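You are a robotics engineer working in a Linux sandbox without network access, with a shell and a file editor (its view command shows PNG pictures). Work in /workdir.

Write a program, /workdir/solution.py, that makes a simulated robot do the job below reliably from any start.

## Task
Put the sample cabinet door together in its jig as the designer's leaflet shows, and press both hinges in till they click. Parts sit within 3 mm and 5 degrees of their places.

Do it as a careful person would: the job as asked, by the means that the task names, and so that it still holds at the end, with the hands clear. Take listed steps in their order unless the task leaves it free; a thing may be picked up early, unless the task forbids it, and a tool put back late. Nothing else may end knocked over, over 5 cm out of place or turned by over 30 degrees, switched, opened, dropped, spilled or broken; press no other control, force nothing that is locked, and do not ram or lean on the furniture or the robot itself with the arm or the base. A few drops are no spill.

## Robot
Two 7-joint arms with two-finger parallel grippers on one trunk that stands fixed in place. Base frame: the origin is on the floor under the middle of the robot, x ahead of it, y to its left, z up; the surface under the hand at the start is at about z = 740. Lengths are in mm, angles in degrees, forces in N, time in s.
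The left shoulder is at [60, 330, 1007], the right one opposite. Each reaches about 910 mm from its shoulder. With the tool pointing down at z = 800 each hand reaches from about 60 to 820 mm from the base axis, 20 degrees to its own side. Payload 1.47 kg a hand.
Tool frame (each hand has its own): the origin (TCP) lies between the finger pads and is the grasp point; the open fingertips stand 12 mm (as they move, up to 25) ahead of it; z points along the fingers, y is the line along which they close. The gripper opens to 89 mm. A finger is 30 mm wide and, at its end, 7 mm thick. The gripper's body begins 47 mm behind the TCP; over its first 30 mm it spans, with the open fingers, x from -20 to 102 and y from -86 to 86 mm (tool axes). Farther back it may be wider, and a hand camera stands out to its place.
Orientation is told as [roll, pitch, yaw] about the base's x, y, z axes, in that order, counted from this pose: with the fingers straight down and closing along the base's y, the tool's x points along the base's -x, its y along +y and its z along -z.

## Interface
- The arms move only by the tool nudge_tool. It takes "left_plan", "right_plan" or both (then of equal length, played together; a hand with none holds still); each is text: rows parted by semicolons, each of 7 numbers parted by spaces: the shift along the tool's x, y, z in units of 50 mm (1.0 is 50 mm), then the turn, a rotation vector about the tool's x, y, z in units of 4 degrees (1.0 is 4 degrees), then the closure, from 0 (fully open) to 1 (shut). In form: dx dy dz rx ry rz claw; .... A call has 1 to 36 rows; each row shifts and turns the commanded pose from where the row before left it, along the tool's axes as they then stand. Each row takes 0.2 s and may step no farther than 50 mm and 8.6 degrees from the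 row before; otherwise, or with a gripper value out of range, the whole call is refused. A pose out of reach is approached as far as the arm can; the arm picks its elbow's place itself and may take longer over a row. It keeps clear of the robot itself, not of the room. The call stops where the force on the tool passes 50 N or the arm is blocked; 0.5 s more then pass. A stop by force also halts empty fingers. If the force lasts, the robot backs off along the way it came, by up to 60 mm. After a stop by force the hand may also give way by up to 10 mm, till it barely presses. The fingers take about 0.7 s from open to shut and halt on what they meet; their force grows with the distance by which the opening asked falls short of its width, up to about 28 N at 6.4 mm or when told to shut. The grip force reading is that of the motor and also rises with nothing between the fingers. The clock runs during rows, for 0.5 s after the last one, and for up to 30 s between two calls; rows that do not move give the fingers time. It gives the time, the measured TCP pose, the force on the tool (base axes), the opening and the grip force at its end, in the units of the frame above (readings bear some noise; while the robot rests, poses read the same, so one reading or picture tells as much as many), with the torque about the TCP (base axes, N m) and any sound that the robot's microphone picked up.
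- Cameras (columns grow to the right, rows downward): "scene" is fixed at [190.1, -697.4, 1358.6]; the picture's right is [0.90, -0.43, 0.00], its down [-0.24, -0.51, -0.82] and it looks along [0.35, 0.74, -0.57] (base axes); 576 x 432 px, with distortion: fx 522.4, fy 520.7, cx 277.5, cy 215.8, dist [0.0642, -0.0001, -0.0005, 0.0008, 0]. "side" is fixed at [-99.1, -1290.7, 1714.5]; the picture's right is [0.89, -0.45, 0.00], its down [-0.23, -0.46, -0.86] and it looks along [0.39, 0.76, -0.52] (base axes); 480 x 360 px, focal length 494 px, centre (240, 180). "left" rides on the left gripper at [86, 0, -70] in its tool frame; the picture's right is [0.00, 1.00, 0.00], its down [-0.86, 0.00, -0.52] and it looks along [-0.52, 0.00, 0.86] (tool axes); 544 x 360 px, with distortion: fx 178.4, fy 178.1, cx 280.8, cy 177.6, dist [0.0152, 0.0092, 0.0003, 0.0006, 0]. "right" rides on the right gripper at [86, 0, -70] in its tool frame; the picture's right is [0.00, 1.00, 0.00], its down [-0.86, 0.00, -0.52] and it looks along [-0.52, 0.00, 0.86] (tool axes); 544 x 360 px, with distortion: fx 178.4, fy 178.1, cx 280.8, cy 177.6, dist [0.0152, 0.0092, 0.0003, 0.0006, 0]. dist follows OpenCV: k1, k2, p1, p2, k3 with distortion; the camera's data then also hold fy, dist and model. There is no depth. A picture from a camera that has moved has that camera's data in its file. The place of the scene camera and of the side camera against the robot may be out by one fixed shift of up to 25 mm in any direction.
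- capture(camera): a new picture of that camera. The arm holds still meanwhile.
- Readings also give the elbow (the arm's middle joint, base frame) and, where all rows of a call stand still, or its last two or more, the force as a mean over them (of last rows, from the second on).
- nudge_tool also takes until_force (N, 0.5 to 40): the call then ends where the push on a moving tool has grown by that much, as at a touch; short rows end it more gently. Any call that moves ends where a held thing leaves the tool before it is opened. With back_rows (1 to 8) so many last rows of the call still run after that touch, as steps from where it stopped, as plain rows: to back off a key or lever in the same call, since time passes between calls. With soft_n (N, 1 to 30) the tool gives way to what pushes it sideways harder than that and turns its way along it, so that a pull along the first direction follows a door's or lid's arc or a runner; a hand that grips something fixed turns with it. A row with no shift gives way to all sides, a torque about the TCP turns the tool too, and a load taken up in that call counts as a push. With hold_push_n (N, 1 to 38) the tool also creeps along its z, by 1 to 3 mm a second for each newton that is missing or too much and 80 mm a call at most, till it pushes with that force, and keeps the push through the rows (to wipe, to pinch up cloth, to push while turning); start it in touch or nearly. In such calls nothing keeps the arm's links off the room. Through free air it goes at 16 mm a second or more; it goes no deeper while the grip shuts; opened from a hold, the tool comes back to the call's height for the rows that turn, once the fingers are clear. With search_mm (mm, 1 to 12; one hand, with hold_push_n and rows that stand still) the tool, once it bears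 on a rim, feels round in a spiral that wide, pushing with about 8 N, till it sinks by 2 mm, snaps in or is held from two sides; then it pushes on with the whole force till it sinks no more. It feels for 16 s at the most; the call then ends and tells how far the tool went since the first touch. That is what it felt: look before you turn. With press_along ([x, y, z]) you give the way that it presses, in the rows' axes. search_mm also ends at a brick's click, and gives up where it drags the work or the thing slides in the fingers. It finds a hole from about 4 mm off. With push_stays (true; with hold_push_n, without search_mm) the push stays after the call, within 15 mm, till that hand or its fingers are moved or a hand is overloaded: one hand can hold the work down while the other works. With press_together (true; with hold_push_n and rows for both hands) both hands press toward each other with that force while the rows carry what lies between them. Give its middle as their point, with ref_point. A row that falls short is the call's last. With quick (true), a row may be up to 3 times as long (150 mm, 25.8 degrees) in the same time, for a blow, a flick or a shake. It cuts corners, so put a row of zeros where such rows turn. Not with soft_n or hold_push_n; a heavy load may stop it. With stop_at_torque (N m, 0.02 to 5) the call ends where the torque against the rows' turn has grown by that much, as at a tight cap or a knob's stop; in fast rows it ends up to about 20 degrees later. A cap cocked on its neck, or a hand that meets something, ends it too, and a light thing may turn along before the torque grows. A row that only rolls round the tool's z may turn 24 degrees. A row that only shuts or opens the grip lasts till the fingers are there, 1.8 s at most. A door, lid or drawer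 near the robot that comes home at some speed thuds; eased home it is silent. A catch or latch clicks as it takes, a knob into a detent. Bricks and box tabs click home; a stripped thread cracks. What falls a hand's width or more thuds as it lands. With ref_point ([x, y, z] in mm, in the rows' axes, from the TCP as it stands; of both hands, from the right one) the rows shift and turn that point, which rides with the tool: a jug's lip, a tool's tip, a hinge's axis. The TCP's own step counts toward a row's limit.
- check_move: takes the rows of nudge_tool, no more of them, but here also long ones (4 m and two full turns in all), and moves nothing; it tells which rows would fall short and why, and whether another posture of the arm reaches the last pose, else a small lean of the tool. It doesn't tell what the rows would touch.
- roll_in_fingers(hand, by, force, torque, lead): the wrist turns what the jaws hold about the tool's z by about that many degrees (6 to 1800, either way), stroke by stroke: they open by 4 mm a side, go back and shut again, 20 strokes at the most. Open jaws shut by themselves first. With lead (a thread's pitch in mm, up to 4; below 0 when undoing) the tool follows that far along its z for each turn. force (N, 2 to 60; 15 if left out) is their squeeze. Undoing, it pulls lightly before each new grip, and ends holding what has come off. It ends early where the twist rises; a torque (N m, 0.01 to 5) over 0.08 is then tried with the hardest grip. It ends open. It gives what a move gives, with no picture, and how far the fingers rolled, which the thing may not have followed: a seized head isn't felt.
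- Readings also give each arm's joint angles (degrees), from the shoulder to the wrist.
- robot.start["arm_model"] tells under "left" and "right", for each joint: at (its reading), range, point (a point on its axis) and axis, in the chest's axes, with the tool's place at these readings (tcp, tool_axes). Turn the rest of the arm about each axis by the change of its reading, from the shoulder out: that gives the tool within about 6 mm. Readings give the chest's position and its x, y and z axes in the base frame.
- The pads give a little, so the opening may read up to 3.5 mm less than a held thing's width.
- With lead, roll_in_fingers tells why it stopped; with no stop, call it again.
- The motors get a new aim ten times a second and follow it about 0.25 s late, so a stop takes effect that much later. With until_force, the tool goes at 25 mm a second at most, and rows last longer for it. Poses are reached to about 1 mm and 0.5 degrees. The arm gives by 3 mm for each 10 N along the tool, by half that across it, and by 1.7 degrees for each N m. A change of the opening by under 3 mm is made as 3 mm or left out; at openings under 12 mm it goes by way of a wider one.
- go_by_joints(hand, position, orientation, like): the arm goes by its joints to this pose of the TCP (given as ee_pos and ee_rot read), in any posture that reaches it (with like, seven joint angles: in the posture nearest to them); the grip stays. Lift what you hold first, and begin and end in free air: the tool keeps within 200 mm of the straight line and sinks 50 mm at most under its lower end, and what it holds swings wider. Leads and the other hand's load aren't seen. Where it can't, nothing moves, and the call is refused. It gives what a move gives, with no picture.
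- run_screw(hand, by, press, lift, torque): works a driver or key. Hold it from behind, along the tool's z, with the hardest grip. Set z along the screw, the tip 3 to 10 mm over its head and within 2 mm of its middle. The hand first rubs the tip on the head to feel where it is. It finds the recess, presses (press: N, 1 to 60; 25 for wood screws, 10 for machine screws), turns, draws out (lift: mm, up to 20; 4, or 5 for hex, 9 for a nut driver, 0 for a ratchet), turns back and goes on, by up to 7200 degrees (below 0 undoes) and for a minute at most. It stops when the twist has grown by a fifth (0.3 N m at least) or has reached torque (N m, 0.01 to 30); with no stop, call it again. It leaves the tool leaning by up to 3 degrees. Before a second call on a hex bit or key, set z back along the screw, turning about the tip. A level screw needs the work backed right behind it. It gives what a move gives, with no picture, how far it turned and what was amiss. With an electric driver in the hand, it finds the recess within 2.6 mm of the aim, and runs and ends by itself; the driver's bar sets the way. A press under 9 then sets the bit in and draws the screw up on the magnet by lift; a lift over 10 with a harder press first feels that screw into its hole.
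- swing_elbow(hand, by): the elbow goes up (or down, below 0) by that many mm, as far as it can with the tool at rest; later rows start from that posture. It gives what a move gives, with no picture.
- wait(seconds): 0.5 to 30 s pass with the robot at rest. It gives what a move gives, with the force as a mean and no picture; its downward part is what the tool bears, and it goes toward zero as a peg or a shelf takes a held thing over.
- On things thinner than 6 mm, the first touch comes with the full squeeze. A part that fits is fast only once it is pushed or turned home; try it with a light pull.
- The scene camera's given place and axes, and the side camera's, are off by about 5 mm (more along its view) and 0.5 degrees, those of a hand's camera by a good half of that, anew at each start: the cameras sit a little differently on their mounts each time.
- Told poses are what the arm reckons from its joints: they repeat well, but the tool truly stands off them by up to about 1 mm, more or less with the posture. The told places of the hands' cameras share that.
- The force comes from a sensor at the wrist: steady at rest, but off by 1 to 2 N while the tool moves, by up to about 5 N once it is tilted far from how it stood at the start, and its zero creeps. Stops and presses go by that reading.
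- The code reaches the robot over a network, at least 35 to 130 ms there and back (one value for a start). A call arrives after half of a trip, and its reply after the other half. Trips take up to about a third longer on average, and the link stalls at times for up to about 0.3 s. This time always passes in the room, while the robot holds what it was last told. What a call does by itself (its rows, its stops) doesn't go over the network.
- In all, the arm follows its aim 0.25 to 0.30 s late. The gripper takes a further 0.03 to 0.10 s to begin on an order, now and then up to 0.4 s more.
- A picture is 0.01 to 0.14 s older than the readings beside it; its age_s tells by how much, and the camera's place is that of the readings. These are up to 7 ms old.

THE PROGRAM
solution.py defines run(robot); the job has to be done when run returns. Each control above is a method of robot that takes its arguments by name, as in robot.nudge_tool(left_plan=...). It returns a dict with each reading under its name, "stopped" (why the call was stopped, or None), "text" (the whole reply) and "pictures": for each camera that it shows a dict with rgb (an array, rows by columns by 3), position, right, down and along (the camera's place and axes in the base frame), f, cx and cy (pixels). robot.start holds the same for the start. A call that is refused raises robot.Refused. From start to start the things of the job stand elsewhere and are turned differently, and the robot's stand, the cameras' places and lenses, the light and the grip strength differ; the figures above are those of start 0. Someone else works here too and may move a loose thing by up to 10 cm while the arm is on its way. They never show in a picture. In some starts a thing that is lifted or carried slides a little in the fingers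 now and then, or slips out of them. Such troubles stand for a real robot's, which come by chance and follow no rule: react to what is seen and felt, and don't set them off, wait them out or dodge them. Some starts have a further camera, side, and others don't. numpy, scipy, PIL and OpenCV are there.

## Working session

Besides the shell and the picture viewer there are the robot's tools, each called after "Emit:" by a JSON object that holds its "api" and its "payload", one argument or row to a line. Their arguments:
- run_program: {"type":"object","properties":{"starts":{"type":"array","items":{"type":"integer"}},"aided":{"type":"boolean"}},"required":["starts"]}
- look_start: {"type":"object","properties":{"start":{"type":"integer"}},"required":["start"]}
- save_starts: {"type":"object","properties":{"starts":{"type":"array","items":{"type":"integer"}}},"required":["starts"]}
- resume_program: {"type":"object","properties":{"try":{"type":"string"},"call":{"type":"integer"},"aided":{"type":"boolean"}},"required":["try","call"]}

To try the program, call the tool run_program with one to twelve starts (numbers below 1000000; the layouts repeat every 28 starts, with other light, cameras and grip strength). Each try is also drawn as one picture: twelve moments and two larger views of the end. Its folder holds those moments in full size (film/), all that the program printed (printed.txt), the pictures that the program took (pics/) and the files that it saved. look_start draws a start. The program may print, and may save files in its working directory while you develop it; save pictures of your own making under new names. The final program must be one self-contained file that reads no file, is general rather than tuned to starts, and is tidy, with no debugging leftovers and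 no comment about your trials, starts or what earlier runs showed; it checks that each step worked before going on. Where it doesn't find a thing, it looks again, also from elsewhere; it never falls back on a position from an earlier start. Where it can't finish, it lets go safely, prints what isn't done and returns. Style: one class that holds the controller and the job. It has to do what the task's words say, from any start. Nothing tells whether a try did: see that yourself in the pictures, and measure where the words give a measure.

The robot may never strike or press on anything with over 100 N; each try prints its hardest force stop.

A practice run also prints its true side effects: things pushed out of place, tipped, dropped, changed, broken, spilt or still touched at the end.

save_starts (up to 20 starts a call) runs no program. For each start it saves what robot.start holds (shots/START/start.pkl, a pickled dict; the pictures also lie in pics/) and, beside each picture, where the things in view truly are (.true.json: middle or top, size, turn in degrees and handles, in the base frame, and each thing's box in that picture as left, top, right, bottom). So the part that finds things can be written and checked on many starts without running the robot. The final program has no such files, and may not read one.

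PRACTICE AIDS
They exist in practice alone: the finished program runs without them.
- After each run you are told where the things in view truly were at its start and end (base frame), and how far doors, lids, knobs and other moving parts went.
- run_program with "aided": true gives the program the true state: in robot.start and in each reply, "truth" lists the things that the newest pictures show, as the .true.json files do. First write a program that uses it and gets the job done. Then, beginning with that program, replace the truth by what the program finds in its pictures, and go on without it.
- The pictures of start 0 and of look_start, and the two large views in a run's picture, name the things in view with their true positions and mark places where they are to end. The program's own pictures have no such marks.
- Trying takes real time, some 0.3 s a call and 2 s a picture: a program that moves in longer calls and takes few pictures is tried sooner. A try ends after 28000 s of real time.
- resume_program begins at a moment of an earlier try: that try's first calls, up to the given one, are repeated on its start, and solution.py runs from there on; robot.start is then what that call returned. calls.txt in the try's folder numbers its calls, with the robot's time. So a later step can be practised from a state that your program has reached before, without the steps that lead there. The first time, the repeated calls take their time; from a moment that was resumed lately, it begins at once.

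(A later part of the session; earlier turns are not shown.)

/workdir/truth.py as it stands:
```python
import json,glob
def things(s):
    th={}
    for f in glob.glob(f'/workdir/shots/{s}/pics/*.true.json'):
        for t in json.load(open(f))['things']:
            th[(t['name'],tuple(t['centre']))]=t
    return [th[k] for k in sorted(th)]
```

```bash
cd /workdir/runs/052_start208 && ls pics | wc -l && ls pics | head -5 && awk '{k=$4; if(k!=p){if(p!="")printf "%s-%s %s@%s; ", s,l,substr(p,1,3),t; s=$1; t=$2} p=k; l=$1}' calls.txt | fold -w 4000 | awk 'NR>=2 && NR<=3' | cut -c1-3000; cat ../../mont.py
```

```text
1026
000_left.json
000_left.png
000_right.json
000_right.png
000_scene.json
939.8; 585-595 nud@940.9; 596-596 cap@955.9; 597-597 nud@958.5; 598-599 go_@960.0; 600-600 cap@962.0; 601-602 go_@963.6; 603-603 cap@965.7; 604-606 go_@968.0; 607-607 cap@970.5; 608-608 nud@972.6; 609-609 go_@974.7; 610-610 cap@974.8; 611-611 nud@977.7; 612-612 cap@977.8; 613-615 nud@980.6; 616-618 go_@987.0; 619-622 nud@991.8; 623-625 go_@999.4; 626-626 cap@1004.3; 627-627 nud@1005.7; 628-629 go_@1007.8; 630-630 cap@1009.6; 631-631 go_@1011.8; 632-632 cap@1011.8; 633-633 go_@1013.6; 634-634 cap@1013.7; 635-636 go_@1017.2; 637-637 cap@1018.2; 638-638 nud@1020.5; 639-640 go_@1021.6; 641-641 cap@1023.1; 642-643 go_@1024.7; 644-644 cap@1026.5; 645-648 go_@1029.2; 649-649 cap@1033.0; 650-650 nud@1035.3; 651-658 go_@1036.5; 659-659 cap@1045.4; 660-663 go_@1047.2; 664-664 cap@1051.2; 665-665 nud@1053.0; 666-668 go_@1054.5; 669-669 cap@1057.2; 670-672 go_@1059.3; 673-673 cap@1062.3; 674-679 go_@1085.1; 680-680 cap@1092.3; 681-681 go_@1094.2; 682-682 cap@1094.3; 683-683 nud@1118.7; 684-688 go_@1120.7; 689-689 cap@1126.7; 690-691 nud@1129.4; 692-697 go_@1132.6; 698-698 cap@1139.5; 699-699 nud@1140.9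; 700-701 go_@1142.3; 702-702 cap@1143.4; 703-703 go_@1144.9; 704-704 cap@1145.0; 705-706 go_@1146.2; 707-707 cap@1147.5; 708-709 go_@1150.3; 710-710 cap@1151.5; 711-711 nud@1153.8; 712-713 go_@1154.9; 714-714 cap@1156.5; 715-716 go_@1158.3; 717-717 cap@1159.7; 718-720 go_@1162.0; 721-721 cap@1164.8; 722-722 nud@1167.2; 723-730 go_@1168.4; 731-731 cap@1179.1; 732-734 go_@1181.2; 735-735 cap@1183.8; 736-736 nud@1185.5; 737-739 go_@1187.0; 740-740 cap@1189.5; 741-743 go_@1191.5; 744-744 cap@1194.6; 745-745 nud@1200.7; 746-749 go_@1202.1; 750-750 cap@1205.8; 751-753 go_@1207.7; 754-754 cap@1210.8; 755-757 go_@1212.4; 758-758 cap@1216.6; 759-761 go_@1219.1; 762-762 cap@1222.9; 763-765 go_@1224.3; 766-766 cap@1227.9; 767-770 go_@1230.1; 771-771 cap@1235.8; 772-773 go_@1237.3; 774-774 cap@1239.0; 775-777 go_@1240.2; 778-778 cap@1243.6; 779-779 go_@1245.4; 780-780 cap@1245.4; 781-783 go_@1247.1; 784-784 cap@1249.7; 785-787 go_@1258.7; 788-788 cap@1261.4; 789-790 go_@1263.6; 791-791 cap@1265.1; 792-793 go_@1266.6; 794-794 cap@1268.2; 795-795 nud@1270.4; 796-796 go_@1272.6; 797-797 cap@1272.6; 798-798 nud@1275.5; 799-799 cap@1275.6; 800-806 nud@1278.4; 807-809 go_@1293.3; 810-810 cap@1296.6; 811-812 go_@1298.6; 813-813 cap@1300.7; 814-814 go_@1302.2; 815-815 cap@1302.3; 816-817 go_@1303.5; 818-818 cap@1304.7; 819-820 go_@1307.5; 821-821 cap@1308.5; 822-822 nud@1310.8; 823-824 go_@1311.9; 825-825 cap@1314.1; 826-827 go_@1315.7; 828-828 cap@1317.8; 829-832 go_@1321.4; 833-833 cap@1325.1; 834-834 nud@1328.3; 835-842 go_@1330.3; 843-843 cap@1339.5; 844-846 go_@1342.3; 847-847 cap@1346.0; 848-848 nud@1347.7; 849-851 go_@1350.0; 852-852 cap@1353.3; 853-855 go_@1355.4; 856-856 cap@1358.5; 857-857 nud@1364.7; 858-860 go_@1366.6; 861-861 cap@1370.1; 862-864 go_@1371.8; 865-865 cap@1375.3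; 866-868 go_@1376.8; 869-869 cap@1380.1; 870-872 go_@1381.7; 873-873 cap@1385.1; 874-877 go_
@1564.5; 994-994 go_@1566.6; 995-995 cap@1566.7; 996-997 go_@1568.8; 998-998 cap@1570.0; 999-1000 go_@1572.1; 1001-1001 cap@1574.4; 1002-1002 nud@1576.8; 1003-1004 go_@1577.8; 1005-1005 cap@1579.2; 1006-1007 go_@1580.9; 1008-1008 cap@1582.3; 1009-1011 go_@1584.9; 1012-1012 cap@1588.6; 1013-1013 nud@1596.7; 1014-1018 go_@1598.7; 1019-1019 cap@1604.3; 1020-1021 go_@1605.9; 1022-1022 cap@1608.1; 1023-1024 go_@1610.3; 1025-1025 cap@1611.7; 1026-1030 go_@1613.8; 1031-1031 cap@1621.3; 1032-1034 go_@1623.0; 1035-1035 cap@1627.1; 1036-1039 go_@1628.5; 1040-1040 cap@1632.7; 1041-1044 go_@1634.5; 1045-1045 cap@1640.3; 1046-1047 go_@1641.6; 1048-1048 cap@1644.2; 1049-1051 go_@1646.0; 1052-1052 cap@1650.0; 1053-1053 nud@1651.4; 1054-1057 go_@1652.8; 1058-1058 cap@1657.2; 1059-1060 go_@1665.4; 1061-1061 cap@1667.5; 1062-1065 go_@1669.2; 1066-1066 cap@1673.7; 1067-1067 nud@1675.4; 1068-1070 go_@1677.0; 1071-1071 cap@1679.9; 1072-1074 go_@1682.0; 1075-1075 cap@1685.1; 1076-1076 nud@1686.5; 1077-1082 go_@1687.7; 1083-1083 cap@1694.6; 1084-1084 nud@1696.0; 1085-1086 go_@1697.2; 1087-1087 cap@1698.2; 1088-1088 go_@1699.7; 1089-1089 cap@1699.8; 1090-1091 go_@1701.0; 1092-1092 cap@1702.4; 1093-1094 go_@1705.2; 1095-1095 cap@1706.4; 1096-1096 nud@1708.7; 1097-1098 go_@1709.8; 1099-1099 cap@1712.0; 1100-1101 go_@1714.3; 1102-1102 cap@1715.7; 1103-1105 go_@1719.2; 1106-1106 cap@1722.0; 1107-1107 nud@1729.4; 1108-1112 go_@1730.6; 1113-1113 cap@1736.7; 1114-1115 go_@1738.3; 1116-1116 cap@1739.8; 1117-1118 go_@1741.2; 1119-1119 cap@1742.8; 1120-1123 go_@1745.3; 1124-1124 cap@1749.3; 1125-1128 go_@1752.0; 1129-1129 cap@1757.7; 1130-1133 go_@1759.8; 1134-1134 cap@1764.3; 1135-1137 go_@1766.3; 1138-1138 cap@1770.3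; 1139-1140 go_@1771.9; 1141-1141 cap@1773.0; 1142-1144 go_@1774.9; 1145-1145 cap@1778.5; 1146-1147 go_@1780.8; 1148-1148 cap@1783.1; 1149-1150 go_@1791.1; 1151-1151 cap@1792.5; 1152-1155 go_@1794.0; 1156-1156 cap@1798.5; 1157-1157 nud@1800.2; 1158-1160 go_@1801.9; 1161-1161 cap@1805.2; 1162-1164 go_@1807.3; 1165-1165 cap@1811.2; 1166-1166 nud@1812.5; 1167-1174 go_@1813.8; 1175-1175 cap@1825.7; 1176-1176 nud@1827.2; 1177-1178 go_@1829.2; 1179-1179 cap@1831.2; 1180-1180 go_@1832.6; 1181-1181 cap@1832.6; 1182-1183 go_@1834.0; 1184-1184 cap@1835.3; 1185-1186 go_@1838.0; 1187-1187 cap@1839.1; 1188-1188 nud@1841.4; 1189-1190 go_@1842.5; 1191-1191 cap@1843.9; 1192-1193 go_@1845.4; 1194-1194 cap@1846.9; 1195-1198 go_@1849.1; 1199-1199 cap@1854.1; 1200-1200 nud@1861.5; 1201-1205 go_@1863.0; 1206-1206 cap@1869.2; 1207-1208 go_@1871.5; 1209-1209 cap@1873.1; 1210-1212 go_@1875.2; 1213-1213 cap@1879.5; 1214-1216 go_@1882.3; 1217-1217 cap@1886.0; 1218-1220 go_@1888.6; 1221-1221 cap@1891.9; 1222-1225 go_@1893.4; 1226-1226 cap@1897.6; 1227-1230 go_@1899.7; 1231-1231 cap@1905.2; 1232-1232 nud@1914.8; 1233-1236 go_@1915.9; 1237-1237 cap@1920.4; 1238-1241 go_@1924.3; 1242-1242 cap@1930.4; 1243-1246 go_@1932.7; 1247-1247 cap@1937.3; 1248-1249 go_@1944.8; 1250-1250 cap@1946.7; 1251-125
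import cv2,numpy as np,sys
def mont(files,out,cols=2,scale=1.6,gamma=0.75):
    ims=[]
    for f in files:
        im=cv2.imread(f) if isinstance(f,str) else f
        im=cv2.resize(im,None,fx=scale,fy=scale,interpolation=cv2.INTER_CUBIC)
        im=(255*(im/255.)**gamma).astype(np.uint8)
        if isinstance(f,str): cv2.putText(im,f.split('/')[-1][:-4],(5,18),0,0.6,(0,255,255),2)
        ims.append(im)
    H=max(i.shape[0] for i in ims); W=max(i.shape[1] for i in ims)
    rows=(len(ims)+cols-1)//cols
    M=np.zeros((rows*H,cols*W,3),np.uint8)
    for i,im in enumerate(ims): M[i//cols*H:i//cols*H+im.shape[0],i%cols*W:i%cols*W+im.shape[1]]=im
    cv2.imwrite(out,M)
if __name__=='__main__':
    mont(sys.argv[3:],'/workdir/v/a.png',int(sys.argv[1]),float(sys.argv[2]))
```

```bash
cd /workdir && cat build.sh && echo 'MOST_SETBACKS = 6' > dev/short.py && ./build.sh dev/log.py dev/short.py && tail -3 solution.py && cd runs/052_start208 && cat pics/001_left.json 2>/dev/null | head -c 400; ls pics | sed -n '1,12p' | tr '\n' ' '
```

```text
#!/bin/bash
# usage: build.sh [devtail.py ...]
cd /workdir; cat src/*.py > solution.py
for f in "$@"; do cat $f >> solution.py; done
python3 -m py_compile solution.py && wc -l solution.py
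2675 solution.py
    return _survey(self,places,unseen)
DoorAssembler.survey=_sv
MOST_SETBACKS = 6
000_left.json 000_left.png 000_right.json 000_right.png 000_scene.json 000_scene.png 000_side.json 000_side.png 006_left.json 006_left.png 009_left.json 009_left.png 
```

Emit:
{"api": "run_program", "payload": {
  "starts": [208],
  "aided": true
}}

```text
start 208: the program ran to its end; ended at 1209 s after 775 calls; force stops 0; side effects: none; picture: runs/053_start208/film.png
truly, at the start (base frame, mm): end rail middle [507.0, -117.0, 760.0], turned 177.0 degrees; middle rail middle [456.0, -184.0, 755.0], turned -149.0 degrees; end rail middle [815.0, -100.0, 760.0], turned -121.0 degrees; beadboard slat middle [535.0, 330.0, 769.0], turned -90.0 degrees; beadboard slat middle [643.0, 330.0, 769.0], turned -90.0 degrees; beadboard slat middle [805.0, 330.0, 769.0], turned -90.0 degrees; beadboard slat middle [589.0, 330.0, 769.0], turned -90.0 degrees; beadboard slat middle [697.0, 330.0, 769.0], turned -90.0 degrees; beadboard slat middle [751.0, 330.0, 769.0], turned -90.0 degrees; hinge stile middle [545.0, 20.0, 771.0], turned -89.0 degrees; barrel hinge middle [513.0, -415.0, 747.0], turned -93.0 degrees; barrel hinge middle [712.0, -273.0, 756.0], turned 101.0 degrees; knob stile middle [650.0, 20.0, 771.0], turned -90.0 degrees
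truly, at the end (base frame, mm): end rail middle [665.0, -157.0, 847.0], turned 90.0 degrees; middle rail middle [665.0, 20.0, 847.0], turned 90.0 degrees; end rail middle [665.0, 198.0, 847.0], turned -90.0 degrees; beadboard slat middle [665.0, 110.0, 806.0], turned -90.0 degrees; beadboard slat middle [665.0, 108.0, 846.0], turned -90.0 degrees; beadboard slat middle [665.0, 109.0, 886.0], turned 90.0 degrees; beadboard slat middle [665.0, -69.0, 806.0], turned 90.0 degrees; beadboard slat middle [665.0, -68.0, 846.0], turned -90.0 degrees; beadboard slat middle [665.0, -68.0, 886.0], turned -90.0 degrees; hinge stile middle [665.0, 20.0, 923.0], turned -90.0 degrees; barrel hinge middle [665.0, -110.0, 947.0], turned -151.0 degrees; barrel hinge middle [665.0, 150.0, 947.0], turned 169.0 degrees
The door is assembled.
```

```bash
cd /workdir && cp v/final_052.py solution.py && cd runs/052_start208 && ls pics/*.png | sed 's/pics\///; s/.png//' | awk -F_ '$1>=540 && $1<=860' | tr '\n' ' '; echo; cat pics/006_left.json; echo; cat ../../dv.py | head -40
```

```text
571_left 573_left 579_left 586_right 592_left 604_left 615_right 618_right 625_right 631_left 635_right 647_right 651_right 655_right 659_right 662_right 664_right 678_right 682_right 684_right 686_right 690_right 694_right 697_right 702_right 712_left 717_left 722_left 726_left 734_right 736_right 743_right 752_right 757_right 759_right 762_right 765_right 769_right 772_right 776_right 786_left 790_left 795_left 799_left 806_left 810_left 814_left 818_left 822_left 827_right 830_right 834_right 836_right 840_right 844_right 847_right 851_right 854_right 856_right 
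{"position": [610.8, 47.7, 1015.4], "right": [-0.4963, 0.8681, -0.0005], "down": [0.7441, 0.4256, 0.5148], "along": [0.4472, 0.2552, -0.8573], "f": 178.4, "cx": 280.8, "cy": 177.6, "fy": 178.1, "dist": [0.0152, 0.0092, 0.0003, 0.0006, 0], "model": "radial", "age_s": 0.082}
# dev helpers: exec'd after src
import glob,pickle,json,time
_src=''.join(open(f).read() for f in sorted(glob.glob('/workdir/src/*.py'))); _src+=open('/workdir/dev/log.py').read(); open('/workdir/v/all.py','w').write(_src); exec(compile(_src,'/workdir/v/all.py','exec'))
from truth import things
from mont import mont
np.set_printoptions(suppress=True,precision=2,linewidth=170,legacy='1.25')
def loadviews(p):
    V=[]
    for d in pickle.load(open(p,'rb')):
        v=SimpleNamespace(**{'paint':None,**d}); v.image=v.image.astype(np.float32); V.append(v)
    return V
def canvas(v,s=2):
    im=cv2.resize(np.clip(v.image[...,::-1]*1.15,0,255).astype(np.uint8),None,fx=s,fy=s,interpolation=cv2.INTER_CUBIC)
    return im
def dots(im,v,pts,s=2,col=(0,0,255),r=0):
    for p in project(v,pts):
        q=(p+.5)*s-.5
        if 0<=q[0]<im.shape[1]-1 and 0<=q[1]<im.shape[0]-1:
            if r: cv2.circle(im,(int(round(q[0])),int(round(q[1]))),r,col,-1)
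            else: im[int(round(q[1])),int(round(q[0]))]=col
def drawshape(im,v,shape,T,s=2,col=(0,0,255),solids=NO_BOXES,r=1):
    p,_=shape.outline(apply(inverse(T),v.camera[:3,3])); p=apply(T,p)
    dots(im,v,p[visible(v,p,np.concatenate([solids,T@shape.screens]))],s,col,r)
def drawboxes(im,v,boxes,s=2,col=(0,0,255),sp=1.5):
    p,_=edge_samples(np.concatenate([box_edges(b) for b in boxes]),sp)
    dots(im,v,p[visible(v,p,np.array(boxes))],s,col)
def crop(im,v,pt,half,s):
    c=((project(v,np.array([pt],float))[0]+.5)*s).astype(int)
    pad=cv2.copyMakeBorder(im,2000,2000,2000,2000,0)
    c=np.clip(c,-1500,3000)
    return pad[c[1]+2000-half:c[1]+2000+half,c[0]+2000-half:c[0]+2000+half]
def tile(ims,out='/workdir/v/a.png',cols=3): mont(ims,out,cols,1,1)
def fitbox(V,J,b,solids=NO_BOXES,reaches=(6,4,3,2,2),top=True,free=(0,1,2,3,5)):
    b=np.array(b,float)
    def samp(b):
        B=box(b[0:2],b[2:4],b[4:6]); E=box_edges(B,top)
        return B,E
    for reach in reaches:
        B,E=samp(b); cnt=[max(1,round(np.linalg.norm(e[1]-e[0])/2.5)) for e in E]
        def pts(b):
```

```bash
cd /workdir && sed -n 1,330p src/f_find.py
```

```text
# ------------------------------------------------------------------------------- finding things

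JIG_SHOWN, LIKELY, SURE = 0.45, 0.52, 0.68
CERTAIN = 1.0
WOOD = 1.5
# Each material's brightness, its warmth beyond that of white in the same shade and its hue, and
# how far these spread.
MATERIALS = {"board": ((4.35, -0.21, 0.002), (0.45, 0.08, 0.014)),
             "glare": ((4.95, -0.08, 0.003), (0.13, 0.05, 0.012)),
             "table": ((5.0, 0.13, 0.007), (0.2, 0.045, 0.009)),
             "white": ((4.95, -0.015, -0.005), (0.35, 0.045, 0.009)),
             "cream": ((4.8, 0.2, 0.02), (0.38, 0.075, 0.015)),
             "wood": ((4.5, 0.43, 0.01), (0.5, 0.12, 0.022)),
             "teal": ((3.9, -1.15, 0.5), (0.5, 0.25, 0.1)),
             "glaring teal": ((5.0, -0.42, 0.18), (0.25, 0.15, 0.045))}
PAINTS = {"slat": ("teal", "cream"), "rail": ("white",), "hinge stile": ("white",)}


def plan_matches(views, height, measure, solid, border, yaws, step):
    """Poses, best first, at which a plan of the views measures high on the box and low round it."""
    x_range, y_range = (0, 1200), (-800, 800)
    total = count = 0
    for view in views:
        image, seen = plan_view(view, shift(z=height), x_range, y_range, step)
        total, count = total + seen * measure(image.clip(0)), count + seen
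    plan = (total / np.maximum(count, 1)).astype(np.float32)
    plan[count == 0] = np.median(plan[count > 0])
    middle, _, half = box_parts(solid)
    size = int((np.hypot(*half[:2]) + border) / step)
    grid = step * np.stack(np.meshgrid(*[np.arange(-size, size + 1)] * 2, 0, indexing="ij"), -1)
    matches = []
    for yaw in yaws:
        beyond = (np.abs(apply(turn(Z, -yaw), grid[:, :, 0]))[..., :2] - half[:2]).max(-1)
        band = np.abs(beyond) < border
        pattern = band * (np.sign(beyond[band]).mean() - np.sign(beyond)) / band.sum()
        scores = cv2.matchTemplate(plan, pattern.astype(np.float32), cv2.TM_CCORR)
        for _ in range(3):
            _, score, _, (column, row) = cv2.minMaxLoc(scores)
            cv2.circle(scores, (column, row), int(50 / step), float(scores.min()), -1)
            matches.append((score, shift(x_range[0] + (row + size) * step,
                                         y_range[0] + (column + size) * step, height)
                            @ turn(Z, yaw) @ pose(-middle - half * Z)))
    return [frame for _, frame in sorted(matches, key=lambda match: -match[0])]


def find_board(views):
    """The jig's rough pose, from the dark board on the light table."""
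    rough = plan_matches(views, TABLE_HEIGHT + BOARD_THICKNESS,
                         lambda image: -image[..., 0] / 200 - 0.6 * warmth(image).clip(-0.5, 1.5),
                         BOARD, 30, range(-20, 21, 2), 4.0)[0]
    fits = [fit_pose(views, JIG, rough @ shift(y=aside), NO_BOXES, ((20, 20, 5), (0.2, 0.2, 3)),
                     (4, 3, 2)) for aside in (0, -40, -20, 20, 40)]
    return max(fits, key=lambda fit: support(views, JIG, fit, NO_BOXES)[0])


def find_leaflet(views, jig):
    """The leaflet's pose, from its cool paper against the warm table beyond the jig."""
    sheet = [(-1, y, z) for y in np.linspace(-0.95, 0.95, 12) for z in (-0.93,)] + [
        (-1, y, z) for y in (-0.95, 0.95) for z in np.linspace(-0.9, -0.4, 5)]
    sheet = apply(LEAFLET_SHEET, sheet)
    beside = np.r_[sheet[:12] * (0, 1, 0) - 10 * X, sheet[12:] * (1, 1.11, 1)]
    frames = np.array([jig @ shift(x, y, -BOARD_THICKNESS) @ turn(Z, yaw) for x in range(224, 360, 8)
                       for y in range(-200, 201, 10) for yaw in range(-12, 13, 3)])
    total = np.zeros(len(frames))
    for view in nearest_views(views, apply(jig, (250, 0, 0)), 6):
        points = apply(frames, np.r_[sheet, beside])
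        pixels = project(view, points).round().astype(int).clip(0, np.array(view.image.shape[1::-1]) - 1)
        white = (cv2.medianBlur(whiteness(view.image), 5) / 200).clip(0.45, 0.8)
        seen = visible(view, points.reshape(-1, 3), NO_BOXES).reshape(len(frames), 2, -1).all(1)
        values = white[pixels[..., 1], pixels[..., 0]].reshape(len(frames), 2, -1)
        total += (seen * (values[:, 0] - values[:, 1])).sum(1)
    fits = []
    for _ in range(4):
        guess = frames[total.argmax()]
        total[np.linalg.norm((frames - guess)[:, :2, 3] / (12, 35), axis=1) < 1] = -np.inf
        fits.append(fit_pose(views, LEAFLET, guess, NO_BOXES, ((8, 8, 0.1), (0.1, 0.1, 2)), (5, 3, 2)))
    return max(fits, key=lambda fit: support(views, LEAFLET, fit, NO_BOXES)[0])


def nearest_views(views, point, count):
    seeing = [view for view in views if visible(view, point[None], NO_BOXES)[0]] or views[:1]
    return sorted(seeing, key=lambda view: np.linalg.norm(view.camera[:3, 3] - point))[:count]


def on_table(jig, points):
    x, y, z = np.moveaxis(apply(inverse(jig), points), -1, 0)
    return (-270 < x) & (x < 400) & (np.abs(y) < 520) & (-25 < z) & (z < 270)


def over_board(jig, points):
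    return (np.abs(apply(inverse(jig @ BOARD), points)[..., :2]) < 1).all(-1)


def could_rest(jig, shape, frames):
    """Whether a part could rest at such a pose: low over the table, or else on the door."""
    solids = inverse(jig) @ frames @ shape.solids[0]
    middle, extent = solids[..., :3, 3], np.abs(solids[..., :3, :3]).sum(-1)
    on_door = (np.abs(middle[..., :2]) - extent[..., :2] < (20, 210)).all(-1)
    return on_table(jig, frames[..., :3, 3]) & (on_door | (middle[..., 2] - extent[..., 2] < 50))


def colour_samples(views, points, solids):
    """The colours of these points in all the views that show them."""
    return np.concatenate([np.zeros((0, 3))] + [
        colours(view, project(view, points[seen])) for view in views
        for seen in [visible(view, points, solids)] if seen.any()])


def usual(values):
    return np.median(values, 0) if len(values) else np.zeros(values.shape[1:])


def warmth(colour):
    """Zero for white and grey, one for wood, far more for brass, below zero for teal."""
    colour = colour.clip(0) + 8
    return 2.5 * np.log(colour[..., 0] / colour[..., 2])


def whiteness(colour):
    return colour[..., 2] - 1.5 * (colour[..., 0] - colour[..., 2]).clip(0)


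def brassiness(colour):
    """Between zero and one; brass is yellower than wood, even where that lies in shade."""
    red, green, blue = np.moveaxis(colour.clip(0), -1, 0)
    return ((green - blue - 0.3 * (red - green)) / (green + 25) * 5 - 0.9).clip(0, 1)


def cross_2d(first, second):
    return first[..., 0] * second[..., 1] - first[..., 1] * second[..., 0]


def enclosing_quad(hull):
    """Drops the sides of a convex polygon that matter least until four are left."""
    points = cv2.approxPolyDP(hull, 0.8, True)[:, 0].astype(float)
    while len(points) > 4:
        sides = np.roll(points, -1, 0) - points
        before, after = np.roll(sides, 1, 0), np.roll(sides, -1, 0)
        bend = cross_2d(before, after)
        stretch = cross_2d(sides, after) / np.where(bend > 1e-6, bend, np.nan)
        drop = np.argmin(np.nan_to_num(stretch * cross_2d(before, sides), nan=np.inf))
        points[drop] += np.nan_to_num(stretch[drop]) * before[drop]
        points = np.delete(points, (drop + 1) % len(points), 0)
    return points.astype(np.float32) if len(points) == 4 else None


def white_quads(view):
    """The corners, undistorted, of the four-sided white patches."""
    white = whiteness(cv2.GaussianBlur(view.image, (0, 0), 0.6))
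    layers = white, cv2.morphologyEx(white, cv2.MORPH_CLOSE, np.ones((9, 9)))
    for layer, level in itertools.product(layers, range(90, 215, 10)):
        mask = cv2.morphologyEx((layer > level).astype(np.uint8), cv2.MORPH_OPEN, np.ones((3, 3)))
        for contour in cv2.findContours(mask, cv2.RETR_LIST, cv2.CHAIN_APPROX_NONE)[0]:
            if 200 < cv2.contourArea(contour) < 30000:
                outline = (undistort(view, contour) * view.focal[0]).astype(np.float32)
                corners = enclosing_quad(cv2.convexHull(outline)[:, 0])
                if corners is not None and cv2.contourArea(outline) > 0.85 * cv2.contourArea(corners):
                    yield corners / view.focal[0]


def face_guesses(view, shape):
    """Poses of the shape that would show one of its long faces as a white patch."""
    half = box_parts(shape.solids[0])[2]
    thin, wide, long = np.argsort(half)
    for corners, (across, deep), start in itertools.product(
            white_quads(view), ((wide, thin), (thin, wide)), (0, 1)):
        face = np.array([(-1, -1, 0), (1, -1, 0), (1, 1, 0), (-1, 1, 0)]) * half[[across, long, deep]]
        axes = np.eye(3)[[across, long]]
        _, turns, shifts, errors = cv2.solvePnPGeneric(
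            face, np.roll(corners, start, 0), np.eye(3), None, flags=cv2.SOLVEPNP_IPPE)
        for rotation, position, error in zip(turns, shifts, errors):
            if error[0] * view.focal[0] < 1.5:
                found = pose(position[:, 0], cv2.Rodrigues(rotation)[0])
                behind = np.sign(found[:3, 2] @ found[:3, 3]) * half[deep]
                found = (view.camera @ found @ shift(z=behind)
                         @ pose(rotation=np.r_[axes, [np.cross(*axes)]]))
                yield found
                yield levelled(found, long)


def levelled(frame, axis):
    """The pose rolled about one of its axes until the next one lies level or upright."""
    first, second = frame[2, (axis + 1) % 3], frame[2, (axis + 2) % 3]
    return frame @ turn(np.eye(3)[axis], (np.degrees(np.arctan2(second, first)) + 45) % 90 - 45)


def likeness(colour, material):
    """Between zero and one: how well the material suits the colours, against the best suited."""
    red, green, blue = np.moveaxis(np.log(colour.clip(0) + 8), -1, 0)
    features = np.stack([green, red - blue - 0.27 * (5.35 - green), green - 0.65 * red - 0.35 * blue], -1)
    misfits = {name: (((features - mean) / spread) ** 2).sum(-1)
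               for name, (mean, spread) in MATERIALS.items()}
    misfits["teal"] = np.minimum(misfits["teal"], misfits["glaring teal"])
    best = np.min(list(misfits.values()), 0).clip(max=16)
    return (1.5 * np.exp(0.3 * (best - misfits[material]))).clip(0, 1)


def silhouettes(views, material, solids):
    """What the views, at half size, say of a thing of that material in front of the solids.

    A pixel votes for it where it shows the material on a solid of another colour, and against
    it where it does not show the material. The solids begin with the board, the table and the
    two boxes of the leaflet, whose drawings have no vote.
    """
    results, shares = [], np.zeros((2, len(solids) + 1))
    for view in views:
        image = cv2.GaussianBlur(view.image, (0, 0), 1)[::2, ::2]
        pixels = 2 * np.stack(np.meshgrid(*map(np.arange, image.shape[1::-1])), -1)
        depths, hits = first_hits(view.camera[:3, 3], rays(view, pixels),
                                  np.concatenate([solids, shrunk(view.gripper, -1.5)]))
        own, hits = likeness(image, material), np.minimum(hits, len(solids))
        shares += [np.bincount(hits, values.ravel(), len(solids) + 1) for values in (own, own >= 0)]
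        results.append(SimpleNamespace(view=view, own=own, hits=hits.reshape(own.shape),
                                       depths=depths.reshape(own.shape),
                                       blue=np.log(image[..., 2].clip(0) + 8)))
    foreign = (1.3 - 3 * shares[0] / (shares[1] + 1)).clip(0, 1)
    foreign[[0, 2, 3, -1]] = 1, 0, 0, 0
    for seen in results:
        news, table = foreign[seen.hits], seen.hits == 1
        if table.any():
            paler = seen.blue[table] - np.percentile(seen.blue[table], 65)
            news[table] = np.maximum(news[table] * (material == "teal"), (paler / 0.08 - 1.2).clip(0, 1))
        seen.votes = seen.own * cv2.erode(news, np.ones((3, 3))) - 0.8 * (1 - seen.own)
    return results


def votes_at(seen, points):
    """The silhouette's votes on the points, and which of them it shows."""
    size = np.array(seen.votes.shape[::-1])
    pixels = (project(seen.view, points) / 2 + 0.5).astype(int)
    column, row = np.moveaxis(pixels.clip(0, size - 1), -1, 0)
    distances = np.linalg.norm(points - seen.view.camera[:3, 3], axis=-1)
    shown = ((pixels > 0) & (pixels < size)).all(-1) & (distances < seen.depths[row, column] + 1)
    return shown * seen.votes[row, column], shown


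def face_samples(solid):
    """Points on the faces of a box, and the outward area that each stands for."""
    half, points, areas = box_parts(solid)[2], [], []
    for normal in np.r_[np.eye(3), -np.eye(3)]:
        counts = np.where(normal, 1, np.ceil(half / 6.5).clip(2, 12).astype(int))
        ticks = [(2 * np.arange(count) + 1) / count - 1 for count in counts]
        grid = np.array(list(itertools.product(*ticks)))
        points.append(apply(solid, grid + normal))
        areas.append(np.tile(4 * half.prod() * normal / half / len(grid), (len(grid), 1)))
    return np.concatenate(points), np.concatenate(areas)


def apparent_sizes(view, frames, samples, areas):
    """How many pixels each face sample of a part at these poses covers."""
    sights = apply(inverse(frames), view.camera[:3, 3])[..., None, :] - samples
    return (sights * areas).sum(-1).clip(0) / (sights ** 2).sum(-1) ** 1.5 * view.focal[0] ** 2


def poses_through(near, far, half, random, count=1200):
    """Random poses of a box whose length runs from one of the near points to one of the far."""
    first, second = (points[random.integers(len(points), size=count)] for points in (near, far))
    along = unit(second - first + random.normal(0, 2, first.shape))
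    level = random.random((count, 1)) < 0.4
    across = unit(np.cross(along, np.where(level, Z, random.normal(size=along.shape))))
    across = np.where(random.random((count, 1)) < 0.5, across, np.cross(along, across))
    frames = np.tile(np.eye(4), (count, 1, 1))
    frames[:, :3, :3] = np.roll(np.stack([along, across, np.cross(along, across)], -1), half.argmax(), -1)
    frames[:, :3, 3] = (first + second) / 2 + along * half.max() * random.uniform(-0.4, 0.4, (count, 1))
    return frames


def best_cover(outlines, shape, frames, solids, random, count=300):
    """Breeds from these poses the one that covers most votes without sinking into the solids."""
    half, (samples, areas) = box_parts(shape.solids[0])[2], face_samples(shape.solids[0])
    long, skin = half == half.max(), box_skin(shrunk(shape.solids[:1], 1), 25)
    scale = np.r_[0.6 + long, 0.8 / half.max() + 0.8 * long / np.median(half)]
    for spread in (8, 6, 4.5, 3.5, 2.5, 2, 1.5, 1, 0):
        points = apply(frames, samples)
        shaded = -0.3 - 0.5 * (frames[:, 2, :3] @ unit(areas).T).clip(0)
        votes = sum((apparent_sizes(seen.view, frames, samples, areas)
                     * votes_at(seen, points)[0].clip(shaded)).sum(1) for seen in outlines)
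        sunk = -box_distance(apply(frames, skin), solids, 1.0).min(1).clip(max=0)
        frames = frames[np.argsort(0.03 * sunk * abs(votes.max()) - votes)[:int(3 + 3 * spread)]]
        noise = random.normal(0, spread, (count, 6)) * random.uniform(0.2, 1, (count, 1)) * scale
        steps = np.tile(np.eye(4), (count, 1, 1))
        steps[:, :3, 3], steps[:, :3, :3] = noise[:, :3], Rotation.from_rotvec(noise[:, 3:]).as_matrix()
        frames = np.concatenate([frames, frames[random.integers(len(frames), size=count)] @ steps])
    return frames[0]


def silhouette_guesses(views, shape, material, jig, solids):
    """Poses of the part in the spaces that all the views show in its material's colour."""
    random, half = np.random.default_rng(len(solids)), box_parts(shape.solids[0])[2]
    outlines = silhouettes(views, material, solids)
    cloud = apply(jig, np.r_[random.uniform((-250, -500, -9), (300, 500, 70), (90000, 3)),
                             random.uniform((-250, -500, 70), (300, 500, 140), (30000, 3)),
                             random.uniform((-50, -230, 140), (50, 230, 240), (6000, 3))])
    votes, shown = np.sum([votes_at(seen, cloud) for seen in outlines], 0)
    merit = votes / (shown + 2)
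    for _ in range(7):
        cloud, merit = cloud[merit > 0.25], merit[merit > 0.25]
        if len(cloud) < 8:
            return
        gaps = np.linalg.norm(cloud[::1 + len(cloud) // 400, None] - cloud, axis=-1)
        gaps = gaps[((gaps < 25) @ merit ** 2).argmax()]
        near, far = cloud[gaps < 25], cloud[gaps < 1.6 * half.max()]
        outlines.sort(key=lambda seen: -votes_at(seen, near)[0].clip(0).sum()
                      / np.linalg.norm(seen.view.camera[:3, 3] - near.mean(0)))
        frame = best_cover(outlines[:8], shape, poses_through(near, far, half, random), solids, random)
        yield frame
        for roll in (0, 90, 30, 60, 120, 150):
            yield levelled(frame, half.argmax()) @ turn(half == half.max(), roll)
        merit = merit * (gaps > 15) * (box_distance(cloud, frame @ shape.solids[:1], 20) > 12)


def views_for(shape, views):
    """Brass glints too much for its edges to tell, so hinges are fitted to their silhouettes."""
    if shape is not HINGE:
        return views
    masks = [cv2.morphologyEx(cv2.GaussianBlur(brassiness(view.image), (0, 0), 0.7), cv2.MORPH_CLOSE,
                              cv2.getStructuringElement(cv2.MORPH_ELLIPSE, (7, 7))) for view in views]
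    return [SimpleNamespace(**{**vars(view), "image": np.dstack([100 * mask] * 3)})
            for view, mask in zip(views, masks)]


def patch_spots(view, mask, heights):
    """The points that each small patch of the mask would cover at each of the heights."""
    count, labels, stats, _ = cv2.connectedComponentsWithStats(mask.astype(np.uint8))
    for label in range(1, count):
        if 25 < stats[label, cv2.CC_STAT_AREA] < 6000:
            sights, eye = rays(view, np.argwhere(labels == label)[:, ::-1]), view.camera[:3, 3]
            for height in heights:
```

```bash
cd /workdir && sed -n 330,567p src/f_find.py
```

```text
            for height in heights:
                spots = eye + sights * ((height - eye[2]) / sights[:, 2:].clip(max=-0.05))
                if np.ptp(spots, axis=0).max() < 70:
                    yield spots


def hinge_guesses(view, jig):
    """Poses of a hinge, lying or standing at likely heights, behind each brass patch."""
    for spots in patch_spots(view, view.image[..., 0] > 50, jig[2, 3] + np.array([-2, 7, 16, 27, 52])):
        x, y = np.linalg.eigh(np.cov(spots[:, :2].T))[1][:, 1]
        for yaw in np.degrees(np.arctan2(y, x)) + np.array([0, -35, 35]):
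            yield pose(spots.mean(0)) @ turn(Z, yaw) @ turn(Y, 90)
        yield pose(spots.mean(0))


def patch_guesses(views, shape, jig, solids):
    """Poses of such parts behind patches of their colour, those guessed most often first."""
    guesses, votes = [], []
    for view in views:
        for guess in hinge_guesses(view, jig) if shape is HINGE else face_guesses(view, shape):
            if could_rest(jig, shape, guess):
                alike = np.flatnonzero(same_place(shape, np.reshape(guesses, (-1, 4, 4)), guess, 6, 10))
                if len(alike):
                    votes[alike[0]] += 1
                else:
                    guesses.append(guess)
                    votes.append(1)
    if shape is HINGE:
        votes = [colour_match(views, shape, guess, solids) for guess in guesses]
    order = np.argsort(np.negative(votes), kind="stable")
    return [guesses[index] for index in order[:150 if shape is HINGE else 40]]


def upright_guesses(views, shape, jig, solids):
    """Poses of a slat in a rack, of a stile on its edge, or of a rail that stands on a tenon."""
    if shape is SLAT:
        near = nearest_views(views, apply(jig, RACK_PLACES[3, :3, 3]), 6)
        return [max((rack @ shift(y=along) for along in range(-100, 101, 3)),
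                    key=lambda frame: support(near, SLAT, frame, solids, 1.5)[0])
                for rack in jig @ RACK_PLACES if box_distance(rack[:3, 3], solids, 5) > 0]
    if shape is STILE:
        return plan_matches(views, jig[2, 3] + STILE_HEIGHT, lambda image: whiteness(image).clip(60, 180),
                            STILE_BODY, 12, range(-90, 90, 3), 3.0)[:12]
    tenons = [spots.mean(0) for view in views
              for spots in patch_spots(view, warmth(view.image) > WOOD, jig[2, 3] + np.array([125, 135]))
              if on_table(jig, spots.mean(0))]
    woods = [warmth(colour_samples(views, tenon[None], NO_BOXES)) > WOOD for tenon in tenons]
    order = np.argsort([-wood.sum() / (len(wood) + 2) for wood in woods])
    return [pose(tenons[index] - 62.5 * Z) @ turn(Z, yaw) for index in order[:6] for yaw in range(0, 180, 30)]


def on_marks(views, frame, solids):
    """The stile's pose, its holes not downward, slid till its ends and holes lie on the pictures'."""
    frame = max(frame, frame @ turn(Y, 180), key=lambda guess: guess[2, 2])
    return max((frame @ shift(y=along) for along in range(-90, 91, 3)),
               key=lambda guess: support(views, STILE_MARKS, guess, solids, 1.5)[0])


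def same_place(shape, first, second, distance, angle):
    """Whether two poses of a part agree, half turns about its axes aside."""
    likeness = np.abs((first * second)[..., :3, 2 if shape is HINGE else 0:3].sum(-2)).min(-1)
    return ((np.linalg.norm((first - second)[..., :3, 3], axis=-1) < distance)
            & (likeness > np.cos(np.radians(angle))))


def top_colour(view, shape, frame):
    """The colour of the part's uppermost face."""
    up = np.abs(frame[2, :3]).argmax()
    grid = np.array(list(itertools.product((-0.8, -0.4, 0.4, 0.8), repeat=2)))
    points = apply(frame @ shape.solids[0], np.insert(grid, up, np.sign(frame[2, up]), axis=1))
    return usual(colour_samples([view], points, frame @ shape.screens))


def paint_shares(views, shape, frame, solids):
    """For each paint that the part may have, the share of its faces in the views that shows it."""
    (samples, areas), seen, sizes = face_samples(shape.solids[0]), [], []
    points = apply(frame, samples)
    for view in views:
        seen.append(colours(view, project(view, points)))
        sizes.append(apparent_sizes(view, frame, samples, areas) * visible(view, points, solids))
    seen, sizes = np.concatenate(seen), np.sqrt(np.concatenate(sizes))
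    return [likeness(seen, paint) @ sizes / (sizes.sum() + 10) for paint in PAINTS[shape.name]]


def colour_match(views, shape, frame, solids):
    """Between zero and one: how well the colours at this pose suit the part."""
    if shape is HINGE:
        core = apply(frame, [(x, y, z) for x, y in ((4, 0), (-4, 0), (0, 4), (0, -4))
                             for z in (-11, -5, 5, 11)])
        brass = colour_samples(views, core, solids)[:, 0] / 100
        return min(1, 1.3 * brass.sum() / max(len(brass), 8))
    share = max(paint_shares(views, shape, frame, solids))
    if shape is RAIL:
        tenons = colour_samples(views, apply(frame, list(itertools.product((-4, 4), (-7, 7), (-64, 64)))),
                                np.concatenate([solids, frame @ shape.screens]))
        share = min(share, 0.2 + 1.3 * likeness(tenons, "wood").sum() / (len(tenons) + 1))
    return np.clip((share - 0.22) / 0.33, 0, 1)


def likelihood(views, shape, frame, solids):
    """How well edges and colours bear out a part at this pose; about 0.8 for a true one."""
    edges = support(views, shape, frame, solids, 1.5 if shape is HINGE else 1.0)[0]
    if shape is SLAT:
        ends, count = support(views, SLAT_ENDS, frame, solids, 1.5)
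        edges = min(edges, 0.25 + ends + 10 / (count + 10))
    return edges * colour_match(views, shape, frame, solids)


def polished(views, shape, frame, solids):
    """The likeliest of the fits near this one, which may have caught on a groove or a shadow."""
    half, skin = box_parts(shape.solids[0])[2], box_skin(shrunk(shape.solids[:1], 1), 10)
    long, near = half == half.max(), nearest_views(views, frame[:3, 3], 6)
    steps = [turn(long, roll) for roll in (-28, -14, 14, 28)] + [
        pose(aside * axis) for axis in np.eye(3)[~long] for aside in (-5, 5)] + [
        pose(along * long) for along in (-36, -24, -12, 12, 24, 36)]

    def merit(fit):
        sunk = -box_distance(apply(fit, skin), solids, 1.0).min().clip(max=0)
        return likelihood(views, shape, fit, solids) - 0.04 * sunk

    score = likelihood(views, shape, frame, solids)
    while shape.name in (RAIL.name, SLAT.name) and LIKELY - 0.05 < score < 0.8:
        best = max((fit_pose(near, shape, frame @ step, solids, (6, 8), (4, 3, 2, 2)) for step in steps), key=merit)
        if merit(best) < merit(frame) + 0.03:
            break
        frame, score = best, likelihood(views, shape, best, solids)
    return frame, score


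def settled(views, shape, frame, jig, solids):
    """The pose of a part other than a rail laid exactly flat, if it is low enough to lie on the ground."""
    floor = 0 if over_board(jig, frame[:3, 3]) else -BOARD_THICKNESS
    half = box_parts(shape.solids[0])[2][0]
    height = apply(inverse(jig), frame[:3, 3])[2] - half
    middle, along = frame[:3, 3] + (floor - height) * Z, unit(frame[:3, 2] * (1, 1, 0))
    if shape is HINGE and height < 2.5 and abs(frame[2, 2]) < 0.4:
        across = unit(np.cross(frame[:3, 1], along))
        return pose(middle, np.c_[across, np.cross(along, across), along])
    if (shape is SLAT or shape is STILE) and height < floor + 0.7 + half / 5 and abs(frame[2, 0]) > 0.97:
        up = np.sign(frame[2, 0]) * Z
        return fit_pose(views, shape, pose(middle, np.c_[up, np.cross(along, up), along]), solids,
                        ((0.01, 4, 4), (3, 0.01, 0.01)), (3, 2, 2))
    return frame


def find_parts(views, shape, count, jig, solids, expected=()):
    """Up to so many poses at which the views show such parts, clear of the solids."""
    core = box_skin(shape.solids[:1] @ box(0.5, 0.6, 0.6), 10)
    views, found, doubtful = views_for(shape, views), [], []

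    def others():
        return np.concatenate([solids] + [other @ shape.solids for other in found])

    def free(frame, sunk=0):
        return (len(found) < count and could_rest(jig, shape, frame)
                and box_distance(apply(frame, core), others(), 5).min() > -sunk)

    def weigh(guess, slack, reaches, enough=SURE):
        if not free(guess, 8):
            return False
        near = nearest_views(views, guess[:3, 3], 6)
        frame = fit_pose(near, shape, guess, others(), slack, reaches)
        if shape is STILE and free(frame, 3):
            frame = on_marks(near, frame, others())
        frame = fit_pose(near, shape, frame, others(), np.divide(slack, 2), (2, 2))
        frame, score = polished(views, shape, frame, others()) if free(frame, 3) else (frame, 0)
        frame = settled(near, shape, frame, jig, others())
        if not free(frame):
            return False
        if score > enough:
            found.append(frame)
        elif score > LIKELY:
            doubtful.append((score, frame))
        return score > enough

    for guess in expected:
        weigh(guess, (1, 0.5), (2,), (LIKELY + SURE) / 2)
    sources = {"hinge": [patch_guesses], "slat": [upright_guesses], "rail": [patch_guesses, upright_guesses],
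               "hinge stile": [upright_guesses, patch_guesses]}
    for source in sources[shape.name]:
        for guess in source(views, shape, jig, others()) if len(found) < count else ():
            weigh(guess, (12, 12), (4, 3) if shape is SLAT or shape is HINGE else (7, 4, 3))
    for paint in PAINTS.get(shape.name, ()):
        while len(found) < count and any(weigh(guess, (8, 10), (4, 3) if shape is SLAT else (7, 4, 3))
                                         for guess in silhouette_guesses(views, shape, paint, jig, others())):
            pass
    for _, frame in sorted(doubtful, key=lambda fit: -fit[0]):
        if free(frame):
            found.append(frame)
    return found


def as_rail(part):
    """A frame in which the part's grooves run like a rail's; the stile's one groove is at +y."""
    return part.pose @ turn(X, -90 * (part.shape is STILE))


def groove_signs(view, frame, solids):
    """For a rail's sides at -y and +y: above zero if the view shows a groove, below if none.

    A groove shows as a dark band on the side and as a dark notch in the shoulders. The solids
    include the part's own.
    """
    across, signs = np.linspace(-9, 9, 19), np.zeros(2)
    end = np.sign(apply(inverse(frame), view.camera[:3, 3])[2])
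    strips = ([(22.5, z) for z in range(-40, 41, 10)], [(y, end * 53.5) for y in (17, 18, 19, 20)])
    for (index, side), strip in itertools.product(enumerate((-1, 1)), strips):
        points = apply(frame, [(x, side * y, z) for y, z in strip for x in across])
        seen = visible(view, points, solids)
        pixels = project(view, points).reshape(len(strip), -1, 2)
        along = np.gradient(pixels[:, 9], axis=0)
        span = np.abs(cross_2d(pixels[:, -1] - pixels[:, 0], unit(along)))
        rows = seen.reshape(len(strip), -1).all(1) & (span > 8) & (np.linalg.norm(along, axis=1) > 0.6)
        if rows.sum() >= 3:
            profile = np.log(np.median(colours(view, pixels[rows]).mean(2), 0).clip(0) + 15)
            rim = np.minimum(np.maximum.accumulate(profile), np.maximum.accumulate(profile[::-1])[::-1])
            signs[index] += (np.clip((rim - profile).max() / 0.1 - 1.2, -1, 1)
                             * min(2, (np.median(span[rows]) - 7) / 5))
    return signs


def screw_signs(view, frame, solids):
    """For the hinge's ends at -z and +z: above zero if the view shows a screw, below if none.

    The steel screw is bluer than the brass round it, in light as in shade.
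    """
    rim, signs = ring(5.3)[:, 0], np.zeros(2)
    spots = np.array([(x, y, 0) for x, y in itertools.product(range(-3, 4), repeat=2) if x * x + y * y < 11])
    for index, end in enumerate((-1, 1)):
        points = apply(frame, np.r_[rim, spots] + end * HINGE_LENGTH / 2 * Z)
        sight = view.camera[:3, 3] - points.mean(0)
        size = 2 * HINGE_RADIUS * view.focal[0] * end * (frame[:3, 2] @ sight) / (sight @ sight)
        if size > 7 and visible(view, points[len(rim):], solids).all():
            red, _, blue = colours(view, project(view, points)).clip(0).T
            steel = blue / (red + 12)
            contrast = np.percentile(steel[len(rim):], 90) - np.percentile(steel[:len(rim)], 65)
            signs[index] = np.clip(contrast / 0.08 - 1.5, -1, 1) * min(1, (size - 6) / 4)
    return signs
```

```bash
cd /workdir && P=runs/052_start208/pics && python3 mont.py 3 0.8 $P/571_left.png $P/573_left.png $P/579_left.png $P/586_right.png $P/592_left.png $P/604_left.png $P/615_right.png $P/618_right.png $P/625_right.png $P/631_left.png $P/635_right.png $P/647_right.png
```

```text
(no output)
```

View /workdir/v/a.png

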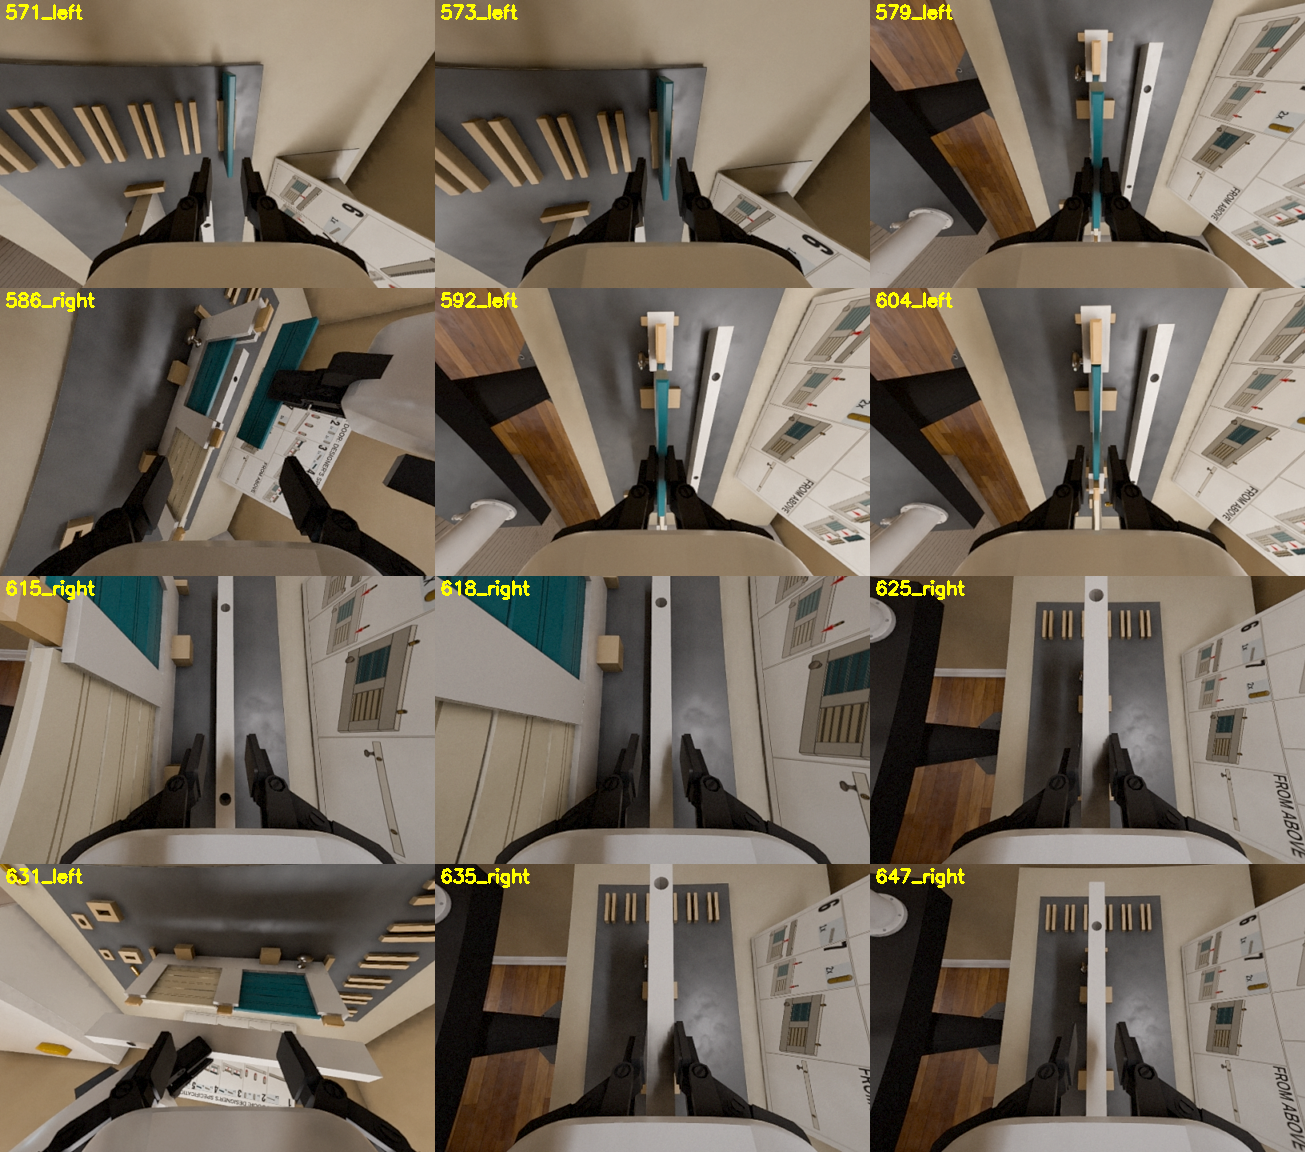

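```bash
cd /workdir && P=runs/052_start208/pics && python3 mont.py 4 0.62 $(for n in 651 655 659 662 664 678 682 684 686 690 694 697 702 712 717 722 726 734 736 743; do ls $P/${n}_*.png; done)
```

```text
(no output)
```

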